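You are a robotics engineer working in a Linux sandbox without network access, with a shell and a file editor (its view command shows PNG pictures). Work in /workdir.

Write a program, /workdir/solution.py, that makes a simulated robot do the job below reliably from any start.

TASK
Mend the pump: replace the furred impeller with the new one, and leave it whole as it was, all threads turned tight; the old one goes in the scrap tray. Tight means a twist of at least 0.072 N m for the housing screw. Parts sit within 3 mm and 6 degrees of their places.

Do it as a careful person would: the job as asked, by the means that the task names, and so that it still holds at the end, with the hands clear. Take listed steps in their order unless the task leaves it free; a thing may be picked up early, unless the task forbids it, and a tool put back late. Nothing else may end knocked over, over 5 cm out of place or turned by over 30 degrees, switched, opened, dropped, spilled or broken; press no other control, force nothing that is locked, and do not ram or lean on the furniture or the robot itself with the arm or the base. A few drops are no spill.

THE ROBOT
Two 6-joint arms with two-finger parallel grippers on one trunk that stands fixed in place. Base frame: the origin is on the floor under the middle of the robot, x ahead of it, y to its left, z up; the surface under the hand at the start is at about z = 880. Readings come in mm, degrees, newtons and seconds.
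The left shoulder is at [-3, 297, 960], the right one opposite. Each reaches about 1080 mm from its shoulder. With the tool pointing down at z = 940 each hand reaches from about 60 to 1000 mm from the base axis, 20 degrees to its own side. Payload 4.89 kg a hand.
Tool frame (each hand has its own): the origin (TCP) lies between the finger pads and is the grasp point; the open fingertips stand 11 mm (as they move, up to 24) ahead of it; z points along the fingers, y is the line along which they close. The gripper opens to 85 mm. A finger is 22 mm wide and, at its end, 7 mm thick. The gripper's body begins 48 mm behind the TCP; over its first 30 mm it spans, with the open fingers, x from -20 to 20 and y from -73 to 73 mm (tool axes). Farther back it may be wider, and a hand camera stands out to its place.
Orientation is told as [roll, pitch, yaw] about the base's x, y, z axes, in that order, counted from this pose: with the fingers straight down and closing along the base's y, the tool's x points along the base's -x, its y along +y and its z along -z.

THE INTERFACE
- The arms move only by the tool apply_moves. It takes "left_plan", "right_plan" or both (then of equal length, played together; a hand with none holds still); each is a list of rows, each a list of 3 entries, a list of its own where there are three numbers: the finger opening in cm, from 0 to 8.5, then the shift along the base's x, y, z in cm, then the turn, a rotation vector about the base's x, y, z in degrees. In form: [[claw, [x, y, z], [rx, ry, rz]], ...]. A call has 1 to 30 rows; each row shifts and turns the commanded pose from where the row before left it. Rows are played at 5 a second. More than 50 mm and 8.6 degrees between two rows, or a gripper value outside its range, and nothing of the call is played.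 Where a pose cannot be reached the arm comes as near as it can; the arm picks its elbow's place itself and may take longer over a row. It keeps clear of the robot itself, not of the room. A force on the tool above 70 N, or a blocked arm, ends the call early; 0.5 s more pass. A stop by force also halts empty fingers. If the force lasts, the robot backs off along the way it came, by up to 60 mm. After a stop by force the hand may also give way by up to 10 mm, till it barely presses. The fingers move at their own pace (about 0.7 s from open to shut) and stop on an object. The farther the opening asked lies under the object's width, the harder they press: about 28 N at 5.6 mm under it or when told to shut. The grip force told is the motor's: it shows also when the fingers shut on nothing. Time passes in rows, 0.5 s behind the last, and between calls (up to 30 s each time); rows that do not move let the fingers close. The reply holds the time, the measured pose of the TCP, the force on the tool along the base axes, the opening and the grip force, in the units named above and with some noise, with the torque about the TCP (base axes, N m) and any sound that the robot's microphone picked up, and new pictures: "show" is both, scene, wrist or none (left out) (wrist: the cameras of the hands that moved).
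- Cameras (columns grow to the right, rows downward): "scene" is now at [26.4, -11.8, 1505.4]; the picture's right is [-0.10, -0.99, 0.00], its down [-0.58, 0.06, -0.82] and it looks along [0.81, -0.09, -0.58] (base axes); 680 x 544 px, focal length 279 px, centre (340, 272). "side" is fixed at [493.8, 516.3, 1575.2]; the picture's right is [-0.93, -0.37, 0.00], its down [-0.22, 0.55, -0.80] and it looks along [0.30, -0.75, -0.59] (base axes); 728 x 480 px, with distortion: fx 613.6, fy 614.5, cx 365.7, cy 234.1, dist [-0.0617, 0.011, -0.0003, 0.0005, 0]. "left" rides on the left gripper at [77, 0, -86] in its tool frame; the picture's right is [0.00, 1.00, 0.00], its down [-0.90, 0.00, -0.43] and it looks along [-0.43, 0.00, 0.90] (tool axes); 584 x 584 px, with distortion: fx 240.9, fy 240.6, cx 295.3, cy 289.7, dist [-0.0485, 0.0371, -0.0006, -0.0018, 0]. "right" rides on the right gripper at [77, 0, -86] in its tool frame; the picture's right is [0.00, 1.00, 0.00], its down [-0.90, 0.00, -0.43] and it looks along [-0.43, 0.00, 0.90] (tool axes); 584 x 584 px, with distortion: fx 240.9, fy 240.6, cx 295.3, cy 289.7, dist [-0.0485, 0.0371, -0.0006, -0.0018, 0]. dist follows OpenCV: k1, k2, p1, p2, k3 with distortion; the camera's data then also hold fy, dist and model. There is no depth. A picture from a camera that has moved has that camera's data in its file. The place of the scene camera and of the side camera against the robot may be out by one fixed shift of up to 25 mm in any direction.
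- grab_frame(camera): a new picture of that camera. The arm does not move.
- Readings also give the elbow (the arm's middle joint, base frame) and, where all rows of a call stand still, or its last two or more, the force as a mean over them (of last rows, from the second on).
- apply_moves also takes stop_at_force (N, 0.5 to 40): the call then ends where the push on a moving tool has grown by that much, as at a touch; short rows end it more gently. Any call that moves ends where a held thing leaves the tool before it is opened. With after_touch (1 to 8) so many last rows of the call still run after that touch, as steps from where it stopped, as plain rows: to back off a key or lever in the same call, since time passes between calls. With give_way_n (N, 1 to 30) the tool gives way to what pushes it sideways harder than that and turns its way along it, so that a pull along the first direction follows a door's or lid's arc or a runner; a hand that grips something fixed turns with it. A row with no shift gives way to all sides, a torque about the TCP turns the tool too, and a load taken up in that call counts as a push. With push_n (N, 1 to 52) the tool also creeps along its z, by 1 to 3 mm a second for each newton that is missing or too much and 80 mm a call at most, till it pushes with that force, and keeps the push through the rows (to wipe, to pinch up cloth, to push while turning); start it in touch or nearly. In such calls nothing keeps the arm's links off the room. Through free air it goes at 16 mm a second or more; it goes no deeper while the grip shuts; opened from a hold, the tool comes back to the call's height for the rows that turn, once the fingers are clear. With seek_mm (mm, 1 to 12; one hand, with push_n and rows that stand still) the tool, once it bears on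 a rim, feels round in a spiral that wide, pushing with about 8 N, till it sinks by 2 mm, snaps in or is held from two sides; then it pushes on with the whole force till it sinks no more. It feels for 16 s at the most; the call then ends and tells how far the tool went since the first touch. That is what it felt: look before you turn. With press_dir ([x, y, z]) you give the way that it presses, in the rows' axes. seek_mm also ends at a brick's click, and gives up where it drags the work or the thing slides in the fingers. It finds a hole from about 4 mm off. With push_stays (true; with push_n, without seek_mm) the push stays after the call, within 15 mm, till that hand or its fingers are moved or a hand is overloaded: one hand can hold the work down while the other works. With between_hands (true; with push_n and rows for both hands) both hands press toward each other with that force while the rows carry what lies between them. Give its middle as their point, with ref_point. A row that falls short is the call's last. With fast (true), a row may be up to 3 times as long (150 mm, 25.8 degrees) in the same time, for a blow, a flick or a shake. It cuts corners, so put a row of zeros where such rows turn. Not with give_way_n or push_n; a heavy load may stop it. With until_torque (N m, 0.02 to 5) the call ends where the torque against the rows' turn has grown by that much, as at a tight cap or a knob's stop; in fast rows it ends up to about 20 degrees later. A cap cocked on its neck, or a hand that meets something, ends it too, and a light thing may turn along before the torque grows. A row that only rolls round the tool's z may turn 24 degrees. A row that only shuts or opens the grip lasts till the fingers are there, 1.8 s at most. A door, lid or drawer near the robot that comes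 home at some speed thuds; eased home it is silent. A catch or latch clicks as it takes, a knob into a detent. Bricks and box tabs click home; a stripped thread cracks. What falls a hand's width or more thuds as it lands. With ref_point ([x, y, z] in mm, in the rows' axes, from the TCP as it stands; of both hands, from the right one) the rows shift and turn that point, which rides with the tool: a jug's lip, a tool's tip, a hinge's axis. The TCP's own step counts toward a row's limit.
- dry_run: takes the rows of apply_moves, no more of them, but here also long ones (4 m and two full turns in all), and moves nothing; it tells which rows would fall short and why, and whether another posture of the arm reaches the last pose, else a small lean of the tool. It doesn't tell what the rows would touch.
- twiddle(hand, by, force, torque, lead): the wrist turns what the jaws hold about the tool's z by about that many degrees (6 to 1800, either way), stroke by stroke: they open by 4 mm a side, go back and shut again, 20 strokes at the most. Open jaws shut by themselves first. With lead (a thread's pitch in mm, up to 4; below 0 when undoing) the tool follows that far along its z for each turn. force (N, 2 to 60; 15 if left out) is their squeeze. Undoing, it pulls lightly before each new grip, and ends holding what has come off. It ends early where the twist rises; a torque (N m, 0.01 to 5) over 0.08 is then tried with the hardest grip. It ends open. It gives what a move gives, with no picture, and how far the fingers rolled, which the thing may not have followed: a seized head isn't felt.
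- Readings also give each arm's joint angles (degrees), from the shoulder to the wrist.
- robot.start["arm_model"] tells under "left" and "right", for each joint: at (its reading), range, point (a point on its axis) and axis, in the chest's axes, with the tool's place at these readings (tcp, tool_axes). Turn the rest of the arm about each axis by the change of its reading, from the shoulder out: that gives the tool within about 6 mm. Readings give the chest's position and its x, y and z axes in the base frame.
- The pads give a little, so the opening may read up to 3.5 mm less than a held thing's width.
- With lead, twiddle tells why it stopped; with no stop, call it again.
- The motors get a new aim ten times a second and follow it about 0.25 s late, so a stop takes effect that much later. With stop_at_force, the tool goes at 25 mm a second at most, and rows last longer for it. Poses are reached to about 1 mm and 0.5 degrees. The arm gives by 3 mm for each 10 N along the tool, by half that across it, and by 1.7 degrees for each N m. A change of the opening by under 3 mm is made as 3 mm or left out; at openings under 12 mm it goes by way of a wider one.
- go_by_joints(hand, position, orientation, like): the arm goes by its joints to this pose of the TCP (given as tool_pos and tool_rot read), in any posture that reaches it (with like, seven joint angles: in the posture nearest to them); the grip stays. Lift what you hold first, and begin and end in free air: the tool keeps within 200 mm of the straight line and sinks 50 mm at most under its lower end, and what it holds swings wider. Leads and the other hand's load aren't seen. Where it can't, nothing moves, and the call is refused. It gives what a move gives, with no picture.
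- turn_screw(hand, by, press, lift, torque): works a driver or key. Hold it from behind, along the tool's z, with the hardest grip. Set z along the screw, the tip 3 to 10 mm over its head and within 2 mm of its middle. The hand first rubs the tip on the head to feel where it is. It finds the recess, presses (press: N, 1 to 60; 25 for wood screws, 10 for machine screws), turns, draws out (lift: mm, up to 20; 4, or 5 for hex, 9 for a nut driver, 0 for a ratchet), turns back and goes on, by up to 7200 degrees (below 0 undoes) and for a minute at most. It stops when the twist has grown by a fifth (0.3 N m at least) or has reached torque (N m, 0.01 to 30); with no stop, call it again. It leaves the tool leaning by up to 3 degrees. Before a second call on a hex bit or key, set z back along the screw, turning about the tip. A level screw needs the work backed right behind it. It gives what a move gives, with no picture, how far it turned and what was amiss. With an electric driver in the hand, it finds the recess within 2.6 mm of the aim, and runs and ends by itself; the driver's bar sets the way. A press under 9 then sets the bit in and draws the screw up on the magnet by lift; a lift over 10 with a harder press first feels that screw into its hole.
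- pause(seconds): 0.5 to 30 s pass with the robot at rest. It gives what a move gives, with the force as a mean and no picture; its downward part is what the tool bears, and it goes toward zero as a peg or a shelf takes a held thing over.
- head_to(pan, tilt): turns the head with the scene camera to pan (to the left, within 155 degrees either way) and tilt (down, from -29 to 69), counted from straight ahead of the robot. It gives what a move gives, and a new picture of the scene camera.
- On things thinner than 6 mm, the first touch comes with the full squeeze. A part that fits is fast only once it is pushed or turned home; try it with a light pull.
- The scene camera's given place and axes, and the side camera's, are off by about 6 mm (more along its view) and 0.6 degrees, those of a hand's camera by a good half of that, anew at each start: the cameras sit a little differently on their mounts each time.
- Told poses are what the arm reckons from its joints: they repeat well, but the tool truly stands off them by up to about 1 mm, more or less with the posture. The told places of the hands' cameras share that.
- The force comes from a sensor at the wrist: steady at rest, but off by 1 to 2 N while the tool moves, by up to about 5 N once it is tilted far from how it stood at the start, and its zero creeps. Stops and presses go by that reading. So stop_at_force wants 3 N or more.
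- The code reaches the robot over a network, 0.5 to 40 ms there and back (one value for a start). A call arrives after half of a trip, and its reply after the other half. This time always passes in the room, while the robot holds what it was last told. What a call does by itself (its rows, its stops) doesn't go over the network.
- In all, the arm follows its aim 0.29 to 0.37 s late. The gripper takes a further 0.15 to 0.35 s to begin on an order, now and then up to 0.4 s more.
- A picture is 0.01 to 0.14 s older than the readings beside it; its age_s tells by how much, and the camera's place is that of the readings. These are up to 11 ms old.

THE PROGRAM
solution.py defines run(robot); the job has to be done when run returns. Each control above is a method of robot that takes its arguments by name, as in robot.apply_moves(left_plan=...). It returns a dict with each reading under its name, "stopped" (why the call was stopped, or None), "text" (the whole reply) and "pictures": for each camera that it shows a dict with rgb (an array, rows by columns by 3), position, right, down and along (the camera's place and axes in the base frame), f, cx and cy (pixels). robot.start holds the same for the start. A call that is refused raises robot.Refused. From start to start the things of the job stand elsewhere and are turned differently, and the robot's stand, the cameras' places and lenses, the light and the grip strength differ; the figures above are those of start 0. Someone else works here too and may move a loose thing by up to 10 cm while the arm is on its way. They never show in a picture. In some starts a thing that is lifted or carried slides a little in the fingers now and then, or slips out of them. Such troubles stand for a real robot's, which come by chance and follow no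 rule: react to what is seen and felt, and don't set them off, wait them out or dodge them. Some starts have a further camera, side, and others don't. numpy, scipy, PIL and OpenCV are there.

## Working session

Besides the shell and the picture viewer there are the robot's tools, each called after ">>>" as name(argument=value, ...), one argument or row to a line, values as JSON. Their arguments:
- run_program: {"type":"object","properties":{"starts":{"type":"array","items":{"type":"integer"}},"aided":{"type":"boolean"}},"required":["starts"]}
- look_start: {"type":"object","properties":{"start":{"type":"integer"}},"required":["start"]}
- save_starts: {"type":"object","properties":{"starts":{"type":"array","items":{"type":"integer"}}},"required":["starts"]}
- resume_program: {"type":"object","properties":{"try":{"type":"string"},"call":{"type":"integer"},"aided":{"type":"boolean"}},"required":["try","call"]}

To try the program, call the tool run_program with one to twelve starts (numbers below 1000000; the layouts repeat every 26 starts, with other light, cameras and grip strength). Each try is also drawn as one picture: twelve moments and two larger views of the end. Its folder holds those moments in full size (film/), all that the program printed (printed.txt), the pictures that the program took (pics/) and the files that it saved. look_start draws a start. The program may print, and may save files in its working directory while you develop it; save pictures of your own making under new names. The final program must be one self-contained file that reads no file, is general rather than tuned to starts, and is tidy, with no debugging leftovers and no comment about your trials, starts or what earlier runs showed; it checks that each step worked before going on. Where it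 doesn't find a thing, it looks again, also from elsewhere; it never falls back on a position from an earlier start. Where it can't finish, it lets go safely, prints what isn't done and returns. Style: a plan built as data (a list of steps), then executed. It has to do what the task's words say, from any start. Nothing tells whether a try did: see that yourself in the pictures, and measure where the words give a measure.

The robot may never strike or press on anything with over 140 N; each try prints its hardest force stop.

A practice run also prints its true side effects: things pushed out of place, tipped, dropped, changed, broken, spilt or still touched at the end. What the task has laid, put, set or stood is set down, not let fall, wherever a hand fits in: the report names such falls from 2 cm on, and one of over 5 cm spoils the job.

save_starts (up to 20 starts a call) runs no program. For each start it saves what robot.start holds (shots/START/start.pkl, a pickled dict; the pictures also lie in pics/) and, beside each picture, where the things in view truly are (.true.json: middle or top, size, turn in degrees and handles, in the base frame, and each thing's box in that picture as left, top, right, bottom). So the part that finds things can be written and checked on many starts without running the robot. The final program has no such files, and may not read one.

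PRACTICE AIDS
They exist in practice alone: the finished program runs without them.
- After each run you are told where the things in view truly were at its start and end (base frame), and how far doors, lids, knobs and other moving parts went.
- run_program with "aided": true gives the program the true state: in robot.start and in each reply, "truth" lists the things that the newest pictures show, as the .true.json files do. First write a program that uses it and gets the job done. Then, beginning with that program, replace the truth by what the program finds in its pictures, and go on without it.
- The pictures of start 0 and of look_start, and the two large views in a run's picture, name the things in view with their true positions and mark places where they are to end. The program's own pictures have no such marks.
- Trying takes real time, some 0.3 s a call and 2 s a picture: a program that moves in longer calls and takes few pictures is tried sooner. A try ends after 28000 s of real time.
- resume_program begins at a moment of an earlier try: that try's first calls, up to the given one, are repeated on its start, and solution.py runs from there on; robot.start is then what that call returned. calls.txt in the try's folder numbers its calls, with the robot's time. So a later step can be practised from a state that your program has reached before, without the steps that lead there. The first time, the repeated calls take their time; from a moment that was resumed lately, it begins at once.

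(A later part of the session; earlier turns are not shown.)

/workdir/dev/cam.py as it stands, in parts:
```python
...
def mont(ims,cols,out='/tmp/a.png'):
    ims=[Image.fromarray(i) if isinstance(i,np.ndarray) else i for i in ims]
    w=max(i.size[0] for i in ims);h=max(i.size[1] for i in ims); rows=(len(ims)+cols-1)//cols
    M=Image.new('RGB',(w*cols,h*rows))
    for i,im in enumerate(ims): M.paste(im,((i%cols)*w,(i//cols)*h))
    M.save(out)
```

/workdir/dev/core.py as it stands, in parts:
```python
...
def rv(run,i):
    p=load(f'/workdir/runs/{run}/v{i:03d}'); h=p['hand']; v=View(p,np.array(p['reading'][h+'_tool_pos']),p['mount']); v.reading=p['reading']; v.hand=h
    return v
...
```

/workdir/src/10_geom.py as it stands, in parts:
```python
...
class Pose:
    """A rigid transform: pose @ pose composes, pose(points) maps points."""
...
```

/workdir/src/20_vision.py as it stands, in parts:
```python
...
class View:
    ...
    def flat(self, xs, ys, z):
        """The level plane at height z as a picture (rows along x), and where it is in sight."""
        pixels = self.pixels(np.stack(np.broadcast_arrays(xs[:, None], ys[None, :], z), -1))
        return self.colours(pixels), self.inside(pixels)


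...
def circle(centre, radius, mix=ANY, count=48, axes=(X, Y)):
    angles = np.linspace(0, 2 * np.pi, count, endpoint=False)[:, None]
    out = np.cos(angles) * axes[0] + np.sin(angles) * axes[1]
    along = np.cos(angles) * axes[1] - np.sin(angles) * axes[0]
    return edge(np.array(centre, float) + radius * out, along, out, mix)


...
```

```bash
cd /workdir; cat src/40_motion.py src/50_job.py
```

```text
# ---------------------------------------------------------------------------
# The arms
# ---------------------------------------------------------------------------

OPEN, SHUT = 85.0, 0.0
SWIFT, CARRY, SLOW = 45.0, 30.0, 8.0  # mm a row
STILL = (np.zeros(3), np.zeros(3))
LEAST_ELBOW = 13.0


def pointing(direction, yaw):
    """Tool axes: turned by yaw while pointing down, then swung to the direction."""
    return swing(-Z, direction) @ turn(Z * yaw) @ DOWN


def leaning(yaw, lean):
    """Tool axes that point down and, by lean, toward yaw; the fingers close level."""
    return turn(Z * yaw) @ turn(-Y * lean) @ DOWN


class Arm:
    """The arm's joints, to tell beforehand what it reaches."""

    def __init__(self, model, chest):
        self.at = np.array(model["at"], float)
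        self.limits = np.array(model["range"], float).T
        self.points = chest(model["point"])
        self.axes = np.array(model["axis"], float) @ chest.R.T
        self.tool = chest @ Pose(model["tcp"], np.array(model["tool_axes"], float).T)

    def solve(self, goal):
        """Joint angles for a pose of the tool, or None."""
        angles = self.at.copy()
        for _ in range(50):
            link, points, axes = Pose(), [], []
            for point, axis, change in zip(self.points, self.axes, angles - self.at):
                points.append(link(point))
                axes.append(link.R @ axis)
                link = link @ Pose().turned(turn(axis * change), point)
            tool = link @ self.tool
            miss = np.r_[goal.p - tool.p, 300 * np.radians(rotvec(goal.R @ tool.R.T))]
            if norm(miss) < 0.3:
                return angles
            slopes = np.vstack([np.cross(axes, tool.p - points).T, 300 * np.array(axes).T])
            step = np.degrees(slopes.T @ np.linalg.solve(slopes @ slopes.T + 100 * np.eye(6), miss))
            angles += step * min(1.0, 20 / np.abs(step).max())
            angles[6] = wrap(angles[6])
            angles[:6] = np.clip(angles, *self.limits)[:6]
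        return None

    def reaches(self, *goals):
        solutions = map(self.solve, goals)
        return all(angles is not None and angles[3] > LEAST_ELBOW for angles in solutions)

    def bearing(self, point):
        """The direction in which the arm reaches out to a point."""
        return heading(point - self.points[0])

    def drawn_in(self, pose):
        """The pose, shifted toward the shoulder as far as it takes to reach it."""
        inward = -turn(Z * self.bearing(pose.p)) @ X
        for distance in range(0, 400, 5):
            if self.reaches(pose.shifted(distance * inward)):
                return pose.shifted(distance * inward)
        raise Trouble("a place is out of the arm's reach")


class Hand:
    """One gripper: what it is told, what it reads and what its camera sees."""

    def __init__(self, robot, name, readings):
        self.robot, self.name, self.readings = robot, name, readings
        chest = Pose(readings["chest position"], np.array(readings["chest axes"], float).T)
        self.arm = Arm(readings["arm_model"][name], chest)
        self.side = 1 if name == "left" else -1
        self.aim = self.pose
        self.claw = min(OPEN, self.opening)
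        self.mount = np.zeros(6)

    def read(self, what):
        return np.array(self.readings[f"{self.name}_{what}"], float)

    @property
    def pose(self):
        return Pose(self.read("tool_pos"),
                    Rotation.from_euler("xyz", self.read("tool_rot"), degrees=True).as_matrix() @ DOWN)

    @property
    def opening(self):
        return float(self.read("opening"))

    @property
    def force(self):
        return self.read("wrist_force")

    @property
    def twist(self):
        """The torque against a roll about the tool's z axis."""
        return float(-self.read("wrist_torque") @ self.pose.R[:, 2])

    @property
    def wrist(self):
        return float(self.read("joint angles")[6])

    def yaw_of(self, pose):
        """The pose's yaw, counted so that the wrist gets there without passing its end."""
        bearing = self.arm.bearing(pose.p)
        return bearing + wrap(heading(-(swing(pose.R[:, 2], -Z) @ pose.R)[:, 0]) - bearing)

    def steps_to(self, start, goal, pace):
        """Rows (shift, turn) of a straight way."""
        yaws = self.yaw_of(start), self.yaw_of(goal)
        angle = math.hypot(angle_between(start.R[:, 2], goal.R[:, 2]), yaws[1] - yaws[0])
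        count = max(1, math.ceil(norm(goal.p - start.p) / pace), math.ceil(angle / min(8.0, pace / 3)))
        while True:
            axes = [pointing(start.R[:, 2] * (1 - t) + goal.R[:, 2] * t, yaws[0] * (1 - t) + yaws[1] * t)
                    for t in np.linspace(0, 1, count + 1)]
            turns = [rotvec(b @ a.T) for a, b in zip(axes, axes[1:])]
            if max(map(norm, turns)) < 8.5:
                return [((goal.p - start.p) / count, by) for by in turns]
            count += 1

    def plan(self, steps):
        return [[self.claw / 10, [float(v) for v in shift / 10], [float(v) for v in by]] for shift, by in steps]

    def follow(self, steps):
        for shift, by in steps:
            self.aim = Pose(self.aim.p + shift, turn(by) @ self.aim.R)

    def play(self, steps, **options):
        """Play rows; gives why they were stopped, or None."""
        for first in range(0, len(steps), 30):
            part = steps[first:first + 30]
            last = first + 30 >= len(steps)
            extra = {key: value for key, value in options.items() if last or key != "show"}
            self.readings.update(self.robot.apply_moves(**{f"{self.name}_plan": self.plan(part)}, **extra))
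            self.follow(part)
            if self.readings["stopped"]:
                self.aim = self.pose
                return self.readings["stopped"]
        return None

    def way(self, goals, pace):
        starts = (self.aim,) + tuple(goals)
        return [step for start, goal in zip(starts, goals) for step in self.steps_to(start, goal, pace)]

    def move(self, *goals, pace=SWIFT, claw=None, rest=0, **options):
        """Go through the poses in free air."""
        self.claw = self.claw if claw is None else claw
        stopped = self.play(self.way(goals, pace) + [STILL] * rest, **options)
        if stopped:
            raise Trouble(f"the {self.name} hand was stopped on its way: {stopped}")
        if norm(self.pose.p - self.aim.p) > 6:
            self.aim = self.pose
            raise Trouble(f"the {self.name} hand fell short of its goal")

    def settle(self, goal, pace=CARRY):
        """Go to a pose and take out what the arm is left off it."""
        self.move(goal, pace=pace, rest=2)
        for _ in range(2):
            if norm(self.pose.p - goal.p) < 0.4 and norm(rotvec(self.pose.R @ goal.R.T)) < 0.15:
                break
            self.aim = self.pose
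            self.move(goal, rest=2)
        self.aim = self.pose

    def feel(self, shift, force=5.0, pace=4.0):
        """Move till the tool meets something; tells whether it did."""
        start = self.aim
        if not self.play(self.way([start.shifted(shift)], pace), stop_at_force=force):
            return False
        self.aim = start.shifted(unit(shift) * ((self.pose.p - start.p) @ unit(shift)))
        return True

    def about(self, point, steps, **options):
        """Play rows that shift and turn a point that is fixed in the tool's frame."""
        goal = self.aim(point) + sum(shift for shift, _ in steps)
        stopped = self.play(steps, ref_point=[float(v) for v in self.aim.R @ point], **options)
        if not stopped:
            self.aim = self.aim.shifted(goal - self.aim(point))
        return stopped

    def rolls(self, angle, most=23.5):
        """Rows that roll the tool about its z axis."""
        count = max(1, math.ceil(abs(angle) / most))
        return [(np.zeros(3), self.aim.R[:, 2] * angle / count)] * count

    def grip(self, claw):
        self.claw = claw
        self.play([STILL])
        return self.opening

    def look(self, *goals, pace=SWIFT, claw=None):
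        """Go through the poses, come to rest and take a picture."""
        self.move(*goals, pace=pace, claw=claw, rest=2 if goals else 1, show="wrist")
        save(self)  #D
        return View(self.readings["pictures"][self.name], self.pose.p, self.mount)


def sighting(target, distance, axes, pixel_down=-0.15):
    """The tool's pose from which its camera sees the target a little over the picture's middle."""
    way = axes @ CAMERA.R @ unit(vec(0, pixel_down, 1))
    return Pose(target - distance * way - axes @ CAMERA.p, axes)


# ---------------------------------------------------------------------------
# The job
# ---------------------------------------------------------------------------

DRIVER_AT_REST = Pose((60, -73, 17), turn(X * 93.2))
ON_COLLAR, ON_GRIP, FROM_BEHIND = 86.0, 42.0, 40.0  # where along the driver it is gripped
HANDING_PLACE = vec(650, 0, 1110)
SCREWS = (vec(0, -48, 0), vec(0, 48, 0))
SCREW_HEAD, OVER_SCREW = 9.0, 21.0
STROKE, PRESS = 280.0, 3.3


def side_grip(driver, along, like, depth=6.0):
    """The tool's pose across the driver, near the axes like, with its camera toward the tip."""
    axis = driver.R[:, 2]
    axes = swing(like[:, 0], axis) @ like
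    return Pose(driver(Z * along) - depth * axes[:, 2], axes)


def rear_grip(driver, like):
    return Pose(driver(Z * FROM_BEHIND), swing(like[:, 2], driver.R[:, 2]) @ like)


class Job:
    def __init__(self, robot):
        self.robot = robot
        self.readings = dict(robot.start)
        self.left, self.right = (Hand(robot, name, self.readings) for name in ("left", "right"))
        self.main = self.helper = None
        self.board = self.pump = None
        self.holder = self.held = None  # who holds the driver, and its pose in that tool's frame
        self.driver_home = None

    def other(self, hand):
        return self.left if hand is self.right else self.right

    def park(self, hand):
        hand.move(Pose((500, 350 * hand.side, 1200), DOWN))

    def view_point(self, hand, target, distance, yaw, lean=0.0, lowest=1085.0):
        bearing = hand.arm.bearing(target)
        pose = sighting(target, distance, leaning(bearing + yaw, lean))
        pose.p[2] = max(pose.p[2], lowest)
        return hand.arm.drawn_in(pose)

    def calibrate(self, hand):
        """Find how the hand's camera sits, from its own fingers, the board and the pump."""
        self.park(self.other(hand))
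        target = self.board(Z * 60)
        views = [hand.look(self.view_point(hand, target, distance, yaw), claw=OPEN)
                 for distance, yaw in ((340, 0), (260, -60 * hand.side), (260, 60 * hand.side))]
        board, terms = self.board, []
        for view in views:
            def board_seen(x, view=view):
                return view.told.nudged(x[:6]).inverse() @ board.nudged(x[6:12])
            terms += [(view, board_shape, board_seen),
                      (view, housing_shape, lambda x, seen=board_seen: seen(x) @ Pose(Z * PLATE_TOP).nudged(x[12:])),
                      (view, fingers_shape, lambda x: CAMERA.nudged(x[:6]).inverse())]
        x, shares = fit(terms, [4, 4, 4, 0.4, 0.4, 0.4, 10, 10, 10, 0.1, 0.1, 5, 2, 2, 0, 0, 0, 2],
                        (16, 12, 9, 7, 5, 4, 3, 2, 1.5, 1.5))
        log('calib', hand.name, x, np.array(shares))
        hand.mount = x[:6]
        self.board = upright(board.nudged(x[6:12]).p, board.nudged(x[6:12]).yaw)
        self.pump = self.board @ Pose(Z * PLATE_TOP).nudged(x[12:])

    def driver_pose(self, views, guess, spread=vec(4, 4, 4, 3, 3, 0)):
        def shape(eye):
            samples = driver_shape(eye)
            for hand in (self.left, self.right):
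                in_tool, solid = hand.pose.inverse() @ guess, gripper_solid(hand.opening)
                samples = unhidden(samples, eye, lambda points: solid(in_tool(points)))
            return samples

        pose, share = fit_pose(views, shape, guess, spread, (8, 6, 4, 3, 2, 1.5))
        e = guess.inverse() @ pose
        log('driver', e.p, rotvec(e.R), e(TIP), share)
        return pose

    def check_driver(self):
        """Look at the held driver with both hands' cameras."""
        views = [hand.look() for hand in (self.left, self.right)]
        driver = self.driver_pose(views, self.holder.pose @ self.held)
        self.held = self.holder.pose.inverse() @ driver
        log('held', self.holder.name, self.held.p, self.held(TIP))
        return driver

    def pick_driver(self):
        hand = self.right
        along = ON_COLLAR if self.main is self.left else ON_GRIP
        driver = self.board @ DRIVER_AT_REST
        like = turn(Z * (heading(driver.R[:, 2]) + 180)) @ DOWN
        over = side_grip(driver, ON_COLLAR, like).shifted(Z * 65)
        view = hand.look(hand.arm.drawn_in(over.shifted(Z * 110)), hand.arm.drawn_in(over), claw=52)
        driver = self.driver_home = self.driver_pose([view], driver, vec(6, 0.5, 6, 0.2, 4, 0))
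        grasp = side_grip(driver, along, like, 26 - (driver(Z * along)[2] - self.board.p[2]))
        hand.settle(grasp.shifted(Z * 20))
        hand.feel(-Z * 20, 8); st(hand)
        hand.grip(SHUT); st(hand, 'picked')
        self.holder, self.held = hand, hand.pose.inverse() @ driver
        hand.move(hand.aim.shifted(Z * 15), pace=SLOW)
        hand.move(hand.arm.drawn_in(hand.aim.shifted(vec(0, -30, 190))), pace=CARRY)

    def hand_over(self, along):
        """The other hand takes the driver: across it at that place, or else from behind."""
        giver, taker = self.holder, self.other(self.holder)
        from_behind = abs(self.held.R[2, 2]) > 0.7
        if along is None or from_behind:
            across = giver if along is None else taker
            axis = unit(vec(0, across.side, -1))
            axes = {across: pointing(unit(vec(0, -across.side, -1)), -90 * across.side),
                    self.other(across): pointing(axis, 0)}
        else:
            axis = -X
            axes = {hand: turn(X * -60 * hand.side) @ DOWN for hand in (giver, taker)}
        giving = Pose(HANDING_PLACE - axes[giver] @ self.held(Z * ON_COLLAR), axes[giver])

        def grasp(driver):
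            return rear_grip(driver, axes[taker]) if along is None else side_grip(driver, along, axes[taker])

        giver.move(giving, pace=CARRY); st(giver, 'giving')
        back = -axes[taker][:, 2] * (95 if along is None else 75)
        looking = grasp(giving @ self.held).shifted(back)
        if along is None:
            looking = looking.turned(turn(looking.R[:, 1] * -30), HANDING_PLACE)
        taker.move(looking.shifted(back), looking, claw=54, rest=1)
        goal = grasp(self.check_driver())
        taker.settle(goal.shifted(0.7 * back))
        if taker.play(taker.way([goal], SLOW) + [STILL], stop_at_force=8):
            raise Trouble("the hand met something on its way to the driver")
        st(taker, 'there')
        taker.grip(SHUT); st(taker, 'shut'); st(giver)
        driver = giver.pose @ self.held
        giver.grip(54); st(taker, 'alone')
        self.holder, self.held = taker, taker.pose.inverse() @ driver
        giver.move(giver.aim.nudged(vec(0, 0, -95 if from_behind else -75, 0, 0, 0)), pace=15)
        self.check_driver()
        giver.move(giver.aim.nudged(vec(0, 0, -70, 0, 0, 0)))
        self.park(giver)

    def driver_over(self, screw, height):
        """The main hand's pose that has the driver's tip that high over a screw's seat, as upright as it reaches."""
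        hand, tip = self.main, self.pump(screw + Z * height)
        bearing = hand.arm.bearing(tip)
        for lean in np.arange(0, 12, 0.25):
            axes = pointing(leaning(bearing, lean)[:, 2], 0)
            pose = Pose(tip - axes @ self.held(TIP), axes)
            if hand.arm.reaches(pose):
                return pose
        raise Trouble("the screw is out of reach")

    def tip(self):
        return self.main.pose(self.held(TIP))

    def way_to_screw(self, screw):
        """Poses that lead the driver past the housing's bowl to a screw."""
        over, side = self.driver_over(screw, OVER_SCREW), self.pump.R @ unit(screw)
        return [self.main.arm.drawn_in(over.shifted(shift))
                for shift in (vec(-110, 0, 85) + 25 * side, vec(-45, 0, 30) + 20 * side, 8 * side)] + [over]

    def aim_at(self, screw):
        """Set the driver's tip over a screw, by the housing as the hand's own camera sees it."""
        hand = self.main
        view = hand.look(*self.way_to_screw(screw), pace=20)
        pump, share = fit_pose([view], housing_shape, self.pump, vec(2, 2, 0, 0, 0, 1), (5, 4, 3, 2, 1.5))
        log('pump', pump.p - self.pump.p, pump.yaw, share)  #D
        if share < 0.5:
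            raise Trouble("the housing is not where it was")
        self.pump = pump

    def leave(self, screw):
        hand, tip = self.main, self.held(TIP)
        hand.about(tip, [(Z * 5, np.zeros(3))] * 2 + [STILL] + hand.rolls(hand.yaw_of(hand.aim)) + [STILL])
        hand.aim = hand.pose
        hand.move(*self.way_to_screw(screw)[::-1], pace=20)

    def wind_back(self, screw, way, height):
        """Lift the tip to that height, roll to where a stroke begins and centre the tip."""
        hand, tip = self.main, self.held(TIP)
        goal = self.pump(screw + Z * height)
        lift = Z * (goal - self.tip())[2] + Z * (hand.pose.p - hand.aim.p)[2]
        hand.about(tip, [(lift / 2, np.zeros(3))] * 2 + [STILL]
                   + hand.rolls(hand.side * hand.wrist - way * STROKE / 2) + [STILL] * 2)
        for _ in range(3):
            if norm((goal - self.tip())[:2]) < 0.6:
                break
            hand.about(tip, [(goal - self.tip(), np.zeros(3))] + [STILL] * 2)

    def strokes(self, screw, way):
        """Turn a screw in (way 1) or out (-1), stroke by stroke; yields the tip's height after each."""
        hand, tip = self.main, self.held(TIP)
        self.wind_back(screw, way, OVER_SCREW)
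        if not hand.feel(-Z * (OVER_SCREW + 4), 3.5, pace=2.0):
            raise Trouble("the driver's tip has not met the screw")
        height = (self.tip() - self.pump.p)[2] - 1.5
        log('contact', height + 1.5)  #D
        while True:
            down = Z * (self.pump.p[2] + height - PRESS - self.tip()[2])
            hand.about(tip, [(down / 2, np.zeros(3))] * 2 + [STILL])
            log('    down', self.tip() - self.pump(screw), hand.force)  #D
            if way < 0:
                stopped = hand.about(tip, hand.rolls(-STROKE) + [STILL])
            else:
                stopped = hand.about(tip, hand.rolls(STROKE, 12) + [STILL], until_torque=0.07)
            height = (self.tip() - self.pump.p)[2]
            log('  stroke', self.readings['t'], self.tip() - self.pump(screw), hand.force, hand.twist, hand.opening, stopped or '')  #D
            yield height, stopped
            self.wind_back(screw, way, height + 6.3)

    def undo(self, screw):
        self.aim_at(screw)
        last, idle, risen = None, 0, 0.0
        for height, _ in self.strokes(screw, -1):
            if last is not None:
                moved = 0.25 < height - last < 1.2
                risen += height - last if moved else 0
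                idle = 0 if moved else idle + 1
                if idle >= 3:
                    break
            last = height
        log('risen', risen)  #D
        self.leave(screw)
        tr(self.robot.grab_frame(camera='scene'), 'housing screw')  #D
```

```bash
cd /workdir; cat dev/mk.sh dev/dbg.py dev/core.py dev/cam.py dev/v.py; tail -60 solution.py
```

```text
#!/bin/bash
# builds an experiment: library + debug helpers + stdin
cd /workdir; cat src/[1-7]*.py dev/dbg.py - > solution.py; date
import builtins, pickle
_log = open('log.txt', 'w')
def log(*a):
    builtins.print(*[np.round(x, 2) if isinstance(x, (np.ndarray, float)) else x for x in a], file=_log, flush=True)
def st(h, tag=''):
    l = h.readings; n = h.name
    log(tag, 't', l['t'], n, l[n + '_tool_pos'], l[n + '_tool_rot'], 'F', l[n + '_wrist_force'], 'T', l[n + '_wrist_torque'], 'op', l[n + '_opening'], l[n + '_grip_force'], 'J', l[n + '_joint angles'][3], l[n + '_joint angles'][6], l.get('stopped') or '')
_n = [0]
def save(h, tag=None):
    _n[0] += 1
    d = dict(h.readings['pictures'][h.name]); d['reading'] = {k: v for k, v in h.readings.items() if k not in ('pictures', 'arm_model', 'text')}
    d['hand'] = h.name; d['mount'] = h.mount.copy()
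    log('  pic', _n[0], h.name)
    pickle.dump(d, open(f'{tag or "v%03d" % _n[0]}.pkl', 'wb'))
def tr(o, *names):
    for t in o.get('truth') or []:
        if any(n in t['name'] for n in names): log('    T', t['name'], t.get('centre'), t['yaw'], t.get('tilt'), t.get('foot_top_z'))
def truth(o, name): return [x for x in o['truth'] if x['name'] == name]
def extra(o):
    keys = ('left_', 'right_', 'chest', 'head', 't:')
    log('    X', ' | '.join(l for l in o['text'].split('\n') if not l.startswith(keys)))
def dump(job, tag='state'):
    d = {k: v for k, v in job.__dict__.items() if k not in ('robot', 'readings', 'left', 'right')}
    def enc(v):
        if isinstance(v, Hand): return ('hand', v.name)
        if isinstance(v, Pose): return ('pose', v.p.tolist(), v.R.tolist())
        if isinstance(v, np.ndarray): return ('arr', v.tolist())
        if isinstance(v, dict): return ('dict', {k: enc(x) for k, x in v.items()})
        if isinstance(v, list): return ('list', [enc(x) for x in v])
        if isinstance(v, np.floating): return ('raw', float(v))
        return ('raw', v)
    d = {k: enc(v) for k, v in d.items()}
    d['_hands'] = {h.name: (h.mount.tolist(), h.claw, enc(h.aim)) for h in (job.left, job.right)}
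    d['_start'] = {k: job.readings[k] for k in ('arm_model', 'chest position', 'chest axes')}
    d['_t'] = job.readings['t']
    open(tag + '.txt', 'w').write(repr(d)); log('DUMP', tag, 't', job.readings['t'])
def restore(robot, d):
    class R: pass
    r = R(); r.start = dict(d['_start']); r.start.update({k: v for k, v in robot.pause(seconds=0.5).items() if k not in d['_start']})
    job = Job(r); job.robot = job.left.robot = job.right.robot = robot
    def dec(v):
        if v[0] == 'hand': return getattr(job, v[1])
        if v[0] == 'pose': return Pose(v[1], np.array(v[2]))
        if v[0] == 'arr': return np.array(v[1])
        if v[0] == 'dict': return {k: dec(x) for k, x in v[1].items()}
        if v[0] == 'list': return [dec(x) for x in v[1]]
        return v[1]
    for k, v in d.items():
        if k[0] != '_': setattr(job, k, dec(v))
    for n, (m, c, a) in d['_hands'].items():
        h = getattr(job, n); h.mount = np.array(m); h.claw = c; h.aim = dec(a)
    return job
import glob, pickle, os
from PIL import Image, ImageDraw
for _f in sorted(glob.glob('/workdir/src/*.py')): exec(compile(open(_f).read(), _f, 'exec'))
from cam import zoom, mont
def load(p): return pickle.load(open(p if p.endswith('.pkl') else p+'.pkl','rb'))
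def overlay(view, items, k=3, box=None, reach=1.5):
    """items: (shape, pose)"""
    allp=[]; data=[]
    for shape,pose in items:
        seen=view.pose.inverse()@pose; s=shape(seen.inverse().p)
        px,n=in_picture(view,seen,s); g,_,f=find_edges(view,seen,s,reach); data.append((px,g,f)); allp.append(px[view.inside(px)])
    if box is None:
        a=np.vstack(allp); lo=np.maximum(a.min(0)-12,0).astype(int); hi=np.minimum(a.max(0)+12,view.rgb.shape[1::-1]).astype(int); box=(*lo,*hi)
    if k>20: k=max(1,int(k/max(box[2]-box[0],box[3]-box[1])))
    im=np.array(zoom(view.rgb,box,k,0))
    for px,g,f in data:
        for a,b,c in zip(px,g,f):
            q=np.int32((a-box[:2]+.5)*k*16)
            cv2.circle(im,tuple(q),20,(0,255,0) if c and norm(a-b)<.8 else (255,0,255),-1,cv2.LINE_AA,4)
    return im
def hv(path,h,mount=np.zeros(6)):
    p=load(path); return View(p,np.array(p['reading'][h+'_tool_pos']),mount)
def sv(s,h,mount=np.zeros(6)):
    d=load(f'/workdir/shots/{s}/start'); return View(d['pictures'][h],np.array(d[h+'_tool_pos']) if h in('left','right') else None,mount)
def rv(run,i):
    p=load(f'/workdir/runs/{run}/v{i:03d}'); h=p['hand']; v=View(p,np.array(p['reading'][h+'_tool_pos']),p['mount']); v.reading=p['reading']; v.hand=h
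    return v
def tool_of(v,h):
    r=v.reading; return Pose(r[h+'_tool_pos'],Rotation.from_euler('xyz',r[h+'_tool_rot'],degrees=True).as_matrix()@DOWN)
def log(*a): print(*[np.round(x, 2) if isinstance(x, (np.ndarray, float)) else x for x in a])
import numpy as np, cv2, pickle, os
from scipy.spatial.transform import Rotation as Rot
from PIL import Image, ImageDraw
R0=np.diag([-1.,1,-1])
def rpy(r,p,y): return Rot.from_euler('xyz',[r,p,y],degrees=True).as_matrix()@R0
def rotv(v): return Rot.from_rotvec(np.asarray(v,float),degrees=True).as_matrix()
class View:
    def __init__(s,p,corr=None):
        if isinstance(p,str): p=pickle.load(open(p+'.pkl','rb'))
        s.p=p; s.rgb=p['rgb']; s.c0=np.array(p['position'],float)
        s.R0=Rot.from_matrix(np.array([p['right'],p['down'],p['along']]).T).as_matrix()
        s.K=np.array([[p['f'],0,p['cx']],[0,p.get('fy',p['f']),p['cy']],[0,0,1]]); s.d=np.array(p.get('dist',[0]*5),float)
        s.set(np.zeros(6) if corr is None else corr)
    def set(s,corr):
        s.c=s.c0+s.R0@corr[:3]; s.R=s.R0@rotv(corr[3:])
    def proj(s,X):
        q=(np.asarray(X,float)-s.c)@s.R; x=q[...,0]/q[...,2]; y=q[...,1]/q[...,2]
        k1,k2,p1,p2,k3=s.d; r=x*x+y*y; k=1+r*(k1+r*(k2+r*k3))
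        return np.stack([s.K[0,0]*(x*k+2*p1*x*y+p2*(r+2*x*x))+s.K[0,2], s.K[1,1]*(y*k+p1*(r+2*y*y)+2*p2*x*y)+s.K[1,2]],-1)
    def ray(s,uv):
        uv=np.asarray(uv,float); n=cv2.undistortPointsIter(uv.reshape(-1,1,2),s.K,s.d,None,None,(3,30,1e-9)).reshape(uv.shape)
        return np.concatenate([n,np.ones(uv.shape[:-1]+(1,))],-1)@s.R.T
    def onz(s,uv,z):
        r=s.ray(uv); return s.c+r*((z-s.c[2])/r[...,2:3])
    def plane(s,o,u,v,nu,nv):
        a,b=np.meshgrid(np.arange(nu),np.arange(nv)); uv=s.proj(np.asarray(o)+a[...,None]*np.asarray(u)+b[...,None]*np.asarray(v)).astype(np.float32)
        return cv2.remap(s.rgb,uv[...,0],uv[...,1],cv2.INTER_CUBIC)
def zoom(rgb,box,k,grid=10):
    im=Image.fromarray(rgb).crop(box); im=im.resize((im.size[0]*k,im.size[1]*k),Image.BICUBIC); d=ImageDraw.Draw(im)
    if grid:
        for x in range(-(-box[0]//grid)*grid,box[2],grid): X=(x-box[0]+.5)*k; d.line([X,0,X,8],fill='cyan'); d.text((X+2,8),str(x),fill='cyan')
        for y in range(-(-box[1]//grid)*grid,box[3],grid): Y=(y-box[1]+.5)*k; d.line([0,Y,8,Y],fill='cyan'); d.text((10,Y-5),str(y),fill='cyan')
    return im
def mont(ims,cols,out='/tmp/a.png'):
    ims=[Image.fromarray(i) if isinstance(i,np.ndarray) else i for i in ims]
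    w=max(i.size[0] for i in ims);h=max(i.size[1] for i in ims); rows=(len(ims)+cols-1)//cols
    M=Image.new('RGB',(w*cols,h*rows))
    for i,im in enumerate(ims): M.paste(im,((i%cols)*w,(i//cols)*h))
    M.save(out)
import pickle,sys,os
from PIL import Image, ImageDraw
# usage: v.py dir cols scale name[:x0,y0,x1,y1]...
d=sys.argv[1]; cols=int(sys.argv[2]); size=int(sys.argv[3]); ims=[]
for n in sys.argv[4:]:
    box=None
    if ':' in n: n,b=n.split(':'); box=tuple(map(int,b.split(',')))
    f=os.path.join(d,n)
    if os.path.exists(f+'.pkl'): im=Image.fromarray(pickle.load(open(f+'.pkl','rb'))['rgb'])
    else: im=Image.open(f).convert('RGB')
    if box: im=im.crop(box)
    im=im.resize((size,int(size*im.size[1]/im.size[0])),Image.BICUBIC)
    ImageDraw.Draw(im).text((5,5),n,fill='yellow'); ims.append(im)
w=max(i.size[0] for i in ims);h=max(i.size[1] for i in ims)
rows=(len(ims)+cols-1)//cols
M=Image.new('RGB',(w*cols,h*rows))
for i,im in enumerate(ims): M.paste(im,((i%cols)*w,(i//cols)*h))
M.save('/tmp/a.png')
    d['_hands'] = {h.name: (h.mount.tolist(), h.claw, enc(h.aim)) for h in (job.left, job.right)}
    d['_start'] = {k: job.readings[k] for k in ('arm_model', 'chest position', 'chest axes')}
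    d['_t'] = job.readings['t']
    open(tag + '.txt', 'w').write(repr(d)); log('DUMP', tag, 't', job.readings['t'])
def restore(robot, d):
    class R: pass
    r = R(); r.start = dict(d['_start']); r.start.update({k: v for k, v in robot.pause(seconds=0.5).items() if k not in d['_start']})
    job = Job(r); job.robot = job.left.robot = job.right.robot = robot
    def dec(v):
        if v[0] == 'hand': return getattr(job, v[1])
        if v[0] == 'pose': return Pose(v[1], np.array(v[2]))
        if v[0] == 'arr': return np.array(v[1])
        if v[0] == 'dict': return {k: dec(x) for k, x in v[1].items()}
        if v[0] == 'list': return [dec(x) for x in v[1]]
        return v[1]
    for k, v in d.items():
        if k[0] != '_': setattr(job, k, dec(v))
    for n, (m, c, a) in d['_hands'].items():
        h = getattr(job, n); h.mount = np.array(m); h.claw = c; h.aim = dec(a)
    return job
def run(robot):
    job = Job(robot)
    H = np.array(truth(robot.start, 'pump housing')[0]['centre']) + [9, 0, 0]
    job.board = upright((H[0], H[1], 890))
    job.main, job.helper = (job.right, job.left) if H[1] < 0 else (job.left, job.right)
    job.calibrate(job.helper); job.calibrate(job.main)
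    if job.main is job.left: job.park(job.left)
    job.pick_driver()
    if job.main is job.right: job.hand_over(ON_COLLAR)
    job.hand_over(None)
    dump(job, 'held')
    job.undo(SCREWS[1])
    job.undo(SCREWS[0])
    job.hand_over(ON_COLLAR)
    job.park(job.helper)
    dump(job, 'free')
    h = job.main
    def scene(): tr(robot.grab_frame(camera='scene'), 'housing', 'motor', 'strainer', 'furred')
    b = h.arm.bearing(job.pump.p)
    axes = leaning(0, 10)
    grasp = Pose(job.pump(Z * 64) - axes[:, 2] * 23, axes)
    v = h.look(h.arm.drawn_in(grasp.shifted(vec(-60, 0, 110))), h.arm.drawn_in(grasp.shifted(-axes[:, 2] * 50)), claw=55)
    pump, share = fit_pose([v], housing_shape, job.pump, vec(2, 2, 0, 0, 0, 1)); log('pump', pump.p - job.pump.p, share)
    job.pump = pump
    grasp = Pose(job.pump(Z * 64) - axes[:, 2] * 23, axes)
    h.settle(grasp.shifted(-axes[:, 2] * 30)); h.settle(grasp, SLOW); st(h, 'at')
    h.grip(SHUT); st(h, 'grip'); h.look()
    for k in range(4):
        h.move(h.aim.shifted(Z * 3), rest=2); st(h, 'lift'); extra(h.readings)
    scene()
    h.move(h.aim.shifted(Z * 50), pace=4, rest=2); st(h, 'lift'); h.look(); scene()
    side = h.side
    place = vec(max(615, job.pump.p[0] - 170), job.pump.p[1] + 30, 880)
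    over = h.aim.shifted((place - job.pump.p) * vec(1, 1, 0))
    h.move(over, pace=15); h.move(over.shifted(-Z * 115), pace=15, rest=2); st(h, 'low')
    h.feel(-Z * 35, 5, 2); st(h, 'down'); scene()
    h.grip(55); h.move(h.aim.shifted(-axes[:, 2] * 40), pace=SLOW); h.look(); h.move(h.aim.shifted(Z * 110)); scene()
    dump(job, 'open')
    for dist, yaw, lean in ((220, 0, 0), (170, 0, 15), (170, -60, 10), (170, 60, 10)):
        h.look(job.view_point(h, job.pump(Z * 25), dist, yaw, lean, 1060), claw=OPEN)
```

```bash
cd /workdir; tail -30 runs/015_start9/log.txt; python3 dev/v.py runs/015_start9 2 760 v026:150,100,450,400 v027:150,100,450,400 v028:150,100,450,400 v029:150,100,450,400
```

```text
    T pump housing [786.0, -21.0, 1010.0] -90.0 0 [968.0, 1052.0]
    T housing screw [795.0, 27.0, 969.0] 109.0 0 [961.0, 977.0]
    T housing screw [795.0, -69.0, 969.0] -167.0 0 [961.0, 977.0]
    T pump motor [795.0, -20.0, 934.0] -90.0 0 [890.0, 978.0]
lift t 386.8 right [792.4, -20.5, 1103.0] [-0.1, -10.0, -0.1] F [1.0, 0.8, -2.1] T [-0.13, 0.1, -0.02] op 31.9 39.1 J 35.2 20.3 
  pic 24 right
    T strainer [795.0, -20.0, 981.0] -90.0 0 [956.0, 1006.0]
    T pump housing [787.0, -21.0, 1059.0] -90.0 0 [1017.0, 1101.0]
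    T housing screw [795.0, 27.0, 1018.0] 109.0 0 [1010.0, 1026.0]
    T housing screw [795.0, -68.0, 1018.0] -167.0 0 [1010.0, 1026.0]
    T pump motor [795.0, -20.0, 934.0] -90.0 0 [890.0, 978.0]
low t 393.3 right [621.4, 9.3, 987.7] [-0.1, -10.0, -0.1] F [0.2, -0.1, -1.5] T [0.01, 0.01, 0.02] op 31.9 38.7 J 82.3 27.9 
down t 396.9 right [621.2, 9.2, 965.7] [-0.1, -10.1, -0.1] F [-0.2, 0.6, -0.2] T [-0.02, -0.03, 0.03] op 31.9 38.9 J 84.2 27.9 stopped in row 15 (right hand): the force on the tool changed by as much as was asked; the commanded pose now lies on the row's line, as far along as the tool got
    T strainer [795.0, -20.0, 981.0] -90.0 0 [956.0, 1006.0]
    T pump housing [616.0, 9.0, 922.0] -90.0 0 [880.0, 964.0]
    T housing screw [624.0, 57.0, 888.0] 109.0 0 [880.0, 896.0]
    T housing screw [624.0, -39.0, 888.0] -167.0 0 [880.0, 896.0]
    T pump motor [795.0, -20.0, 934.0] -90.0 0 [890.0, 978.0]
  pic 25 right
    T strainer [795.0, -20.0, 981.0] -90.0 0 [956.0, 1006.0]
    T pump housing [616.0, 9.0, 922.0] -90.0 0 [880.0, 964.0]
    T housing screw [624.0, 57.0, 888.0] 109.0 0 [880.0, 896.0]
    T housing screw [624.0, -39.0, 888.0] -167.0 0 [880.0, 896.0]
    T furred impeller [795.0, -20.0, 969.0] -90.0 0 [956.0, 983.0]
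    T pump motor [795.0, -20.0, 934.0] -90.0 0 [890.0, 978.0]
DUMP open t 402.1
  pic 26 right
  pic 27 right
  pic 28 right
  pic 29 right
```

View /tmp/a.png

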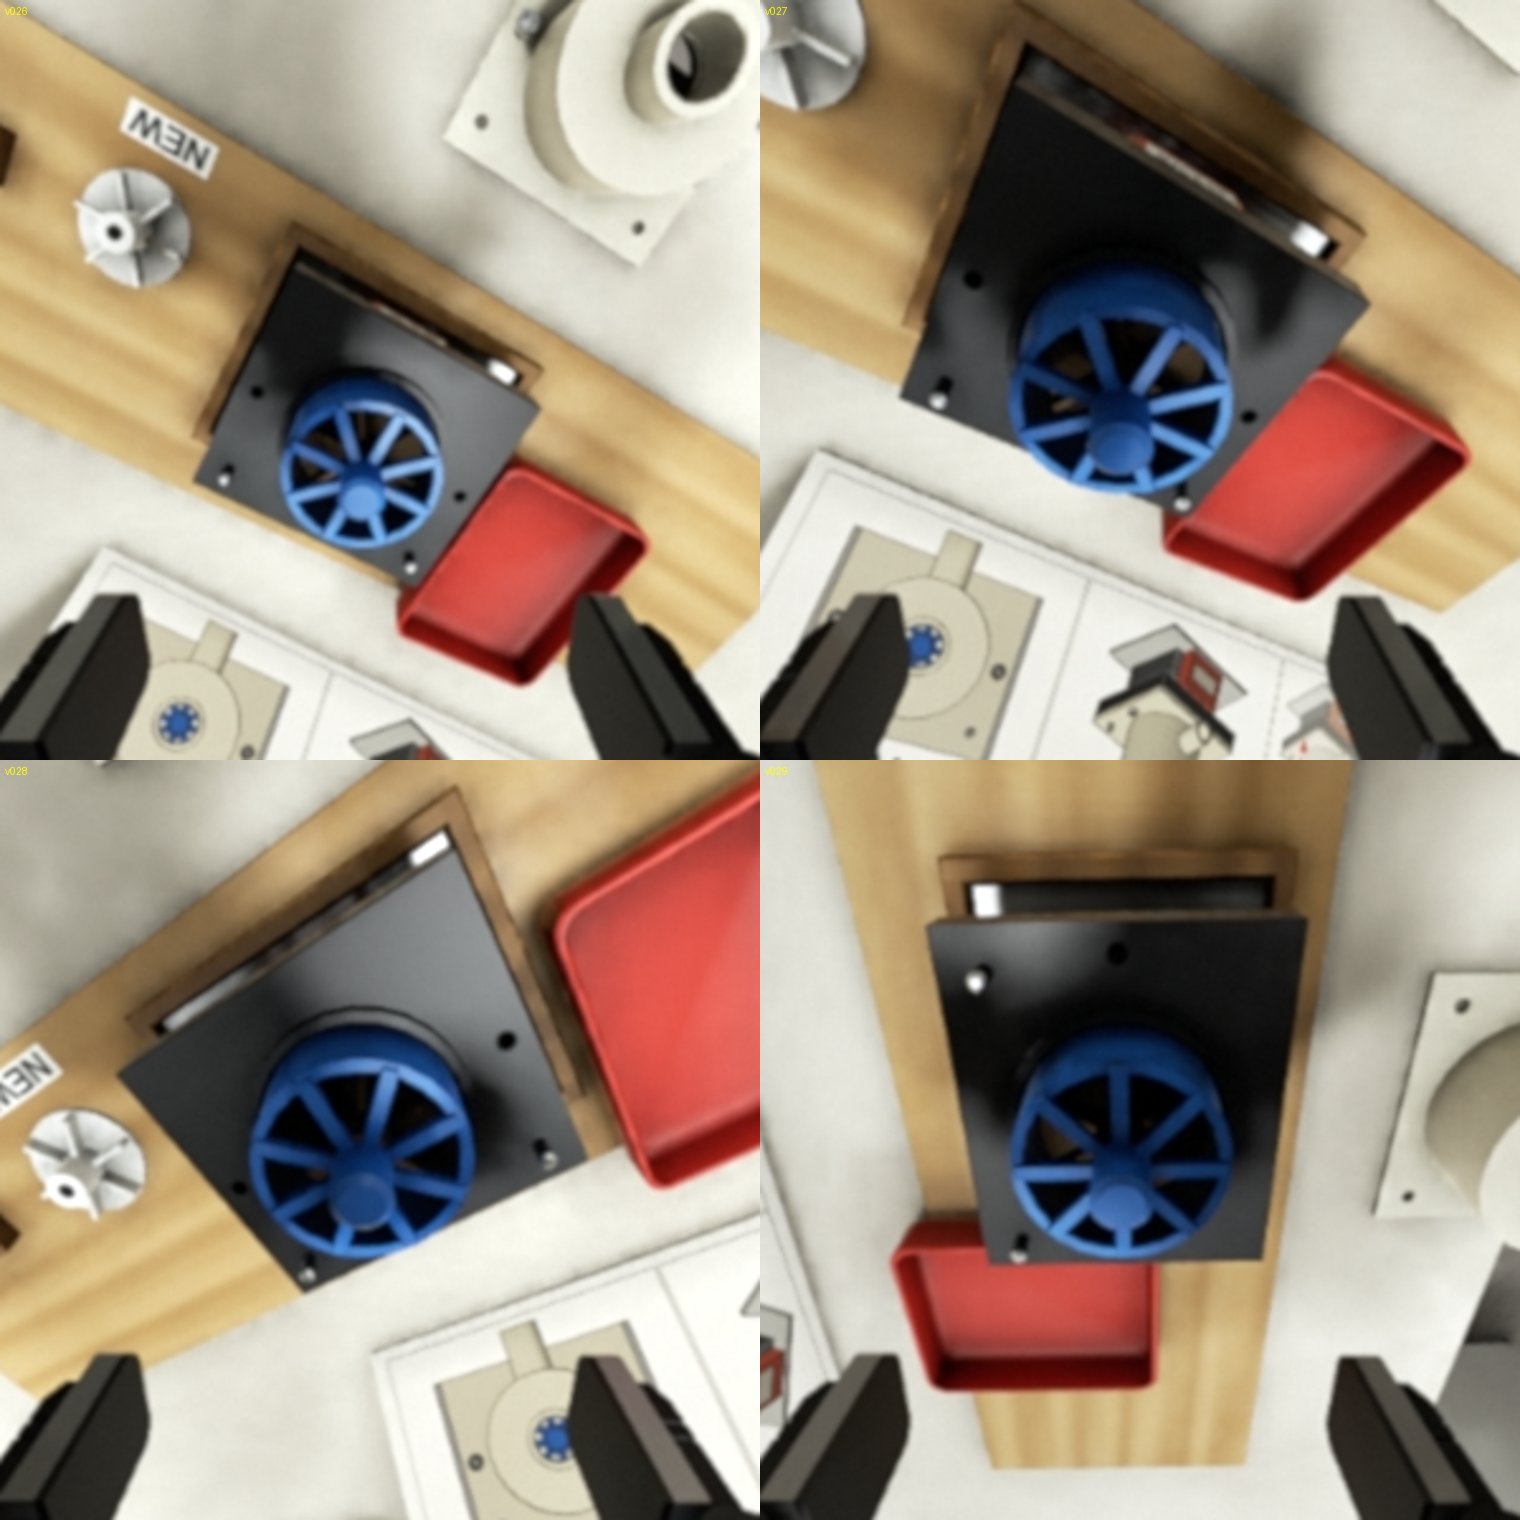

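```bash
cd /workdir; cat > /tmp/t.py <<'E'
import sys; sys.path.insert(0,'dev')
from core import *
views=[rv('015_start9',i) for i in (26,27,28,29)]
P=Pose((795,-20,956))
ims=[]
for z in (0,32,50):
    for v in views[1:]:
        xs=np.arange(-60,60,.25)+795; ys=np.arange(-60,60,.25)-20
        im,_=v.flat(xs,ys,956+z); im=np.clip(255*(np.clip(im,0,255)/255)**.55,0,255).astype(np.uint8).copy()
        for r in (7,30) if z else (30,35): cv2.circle(im,(240,240),r*4,(255,255,0),1)
        ims.append(im)
mont(ims,3)
E
python3 /tmp/t.py; grep -n "402\.\|40[0-3]\.[0-9]" runs/015_start9/calls.txt | tail; head -5 runs/015_start9/calls.txt; grep DUMP runs/015_start*/log.txt
```

```text
177:177 400.0 s apply_moves
178:178 400.8 s apply_moves
179:179 402.1 s apply_moves
180:180 402.1 s grab_frame
1 1.3 s apply_moves
2 3.7 s apply_moves
3 6.5 s apply_moves
4 10.9 s apply_moves
5 14.2 s apply_moves
runs/015_start1/log.txt:DUMP held t 66.0
runs/015_start1/log.txt:DUMP free t 314.9
runs/015_start1/log.txt:DUMP open t 352.8
runs/015_start22/log.txt:DUMP held t 67.8
runs/015_start22/log.txt:DUMP free t 328.5
runs/015_start22/log.txt:DUMP open t 364.7
runs/015_start4/log.txt:DUMP held t 95.7
runs/015_start4/log.txt:DUMP free t 312.3
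runs/015_start9/log.txt:DUMP held t 91.5
runs/015_start9/log.txt:DUMP free t 364.5
runs/015_start9/log.txt:DUMP open t 402.1
```

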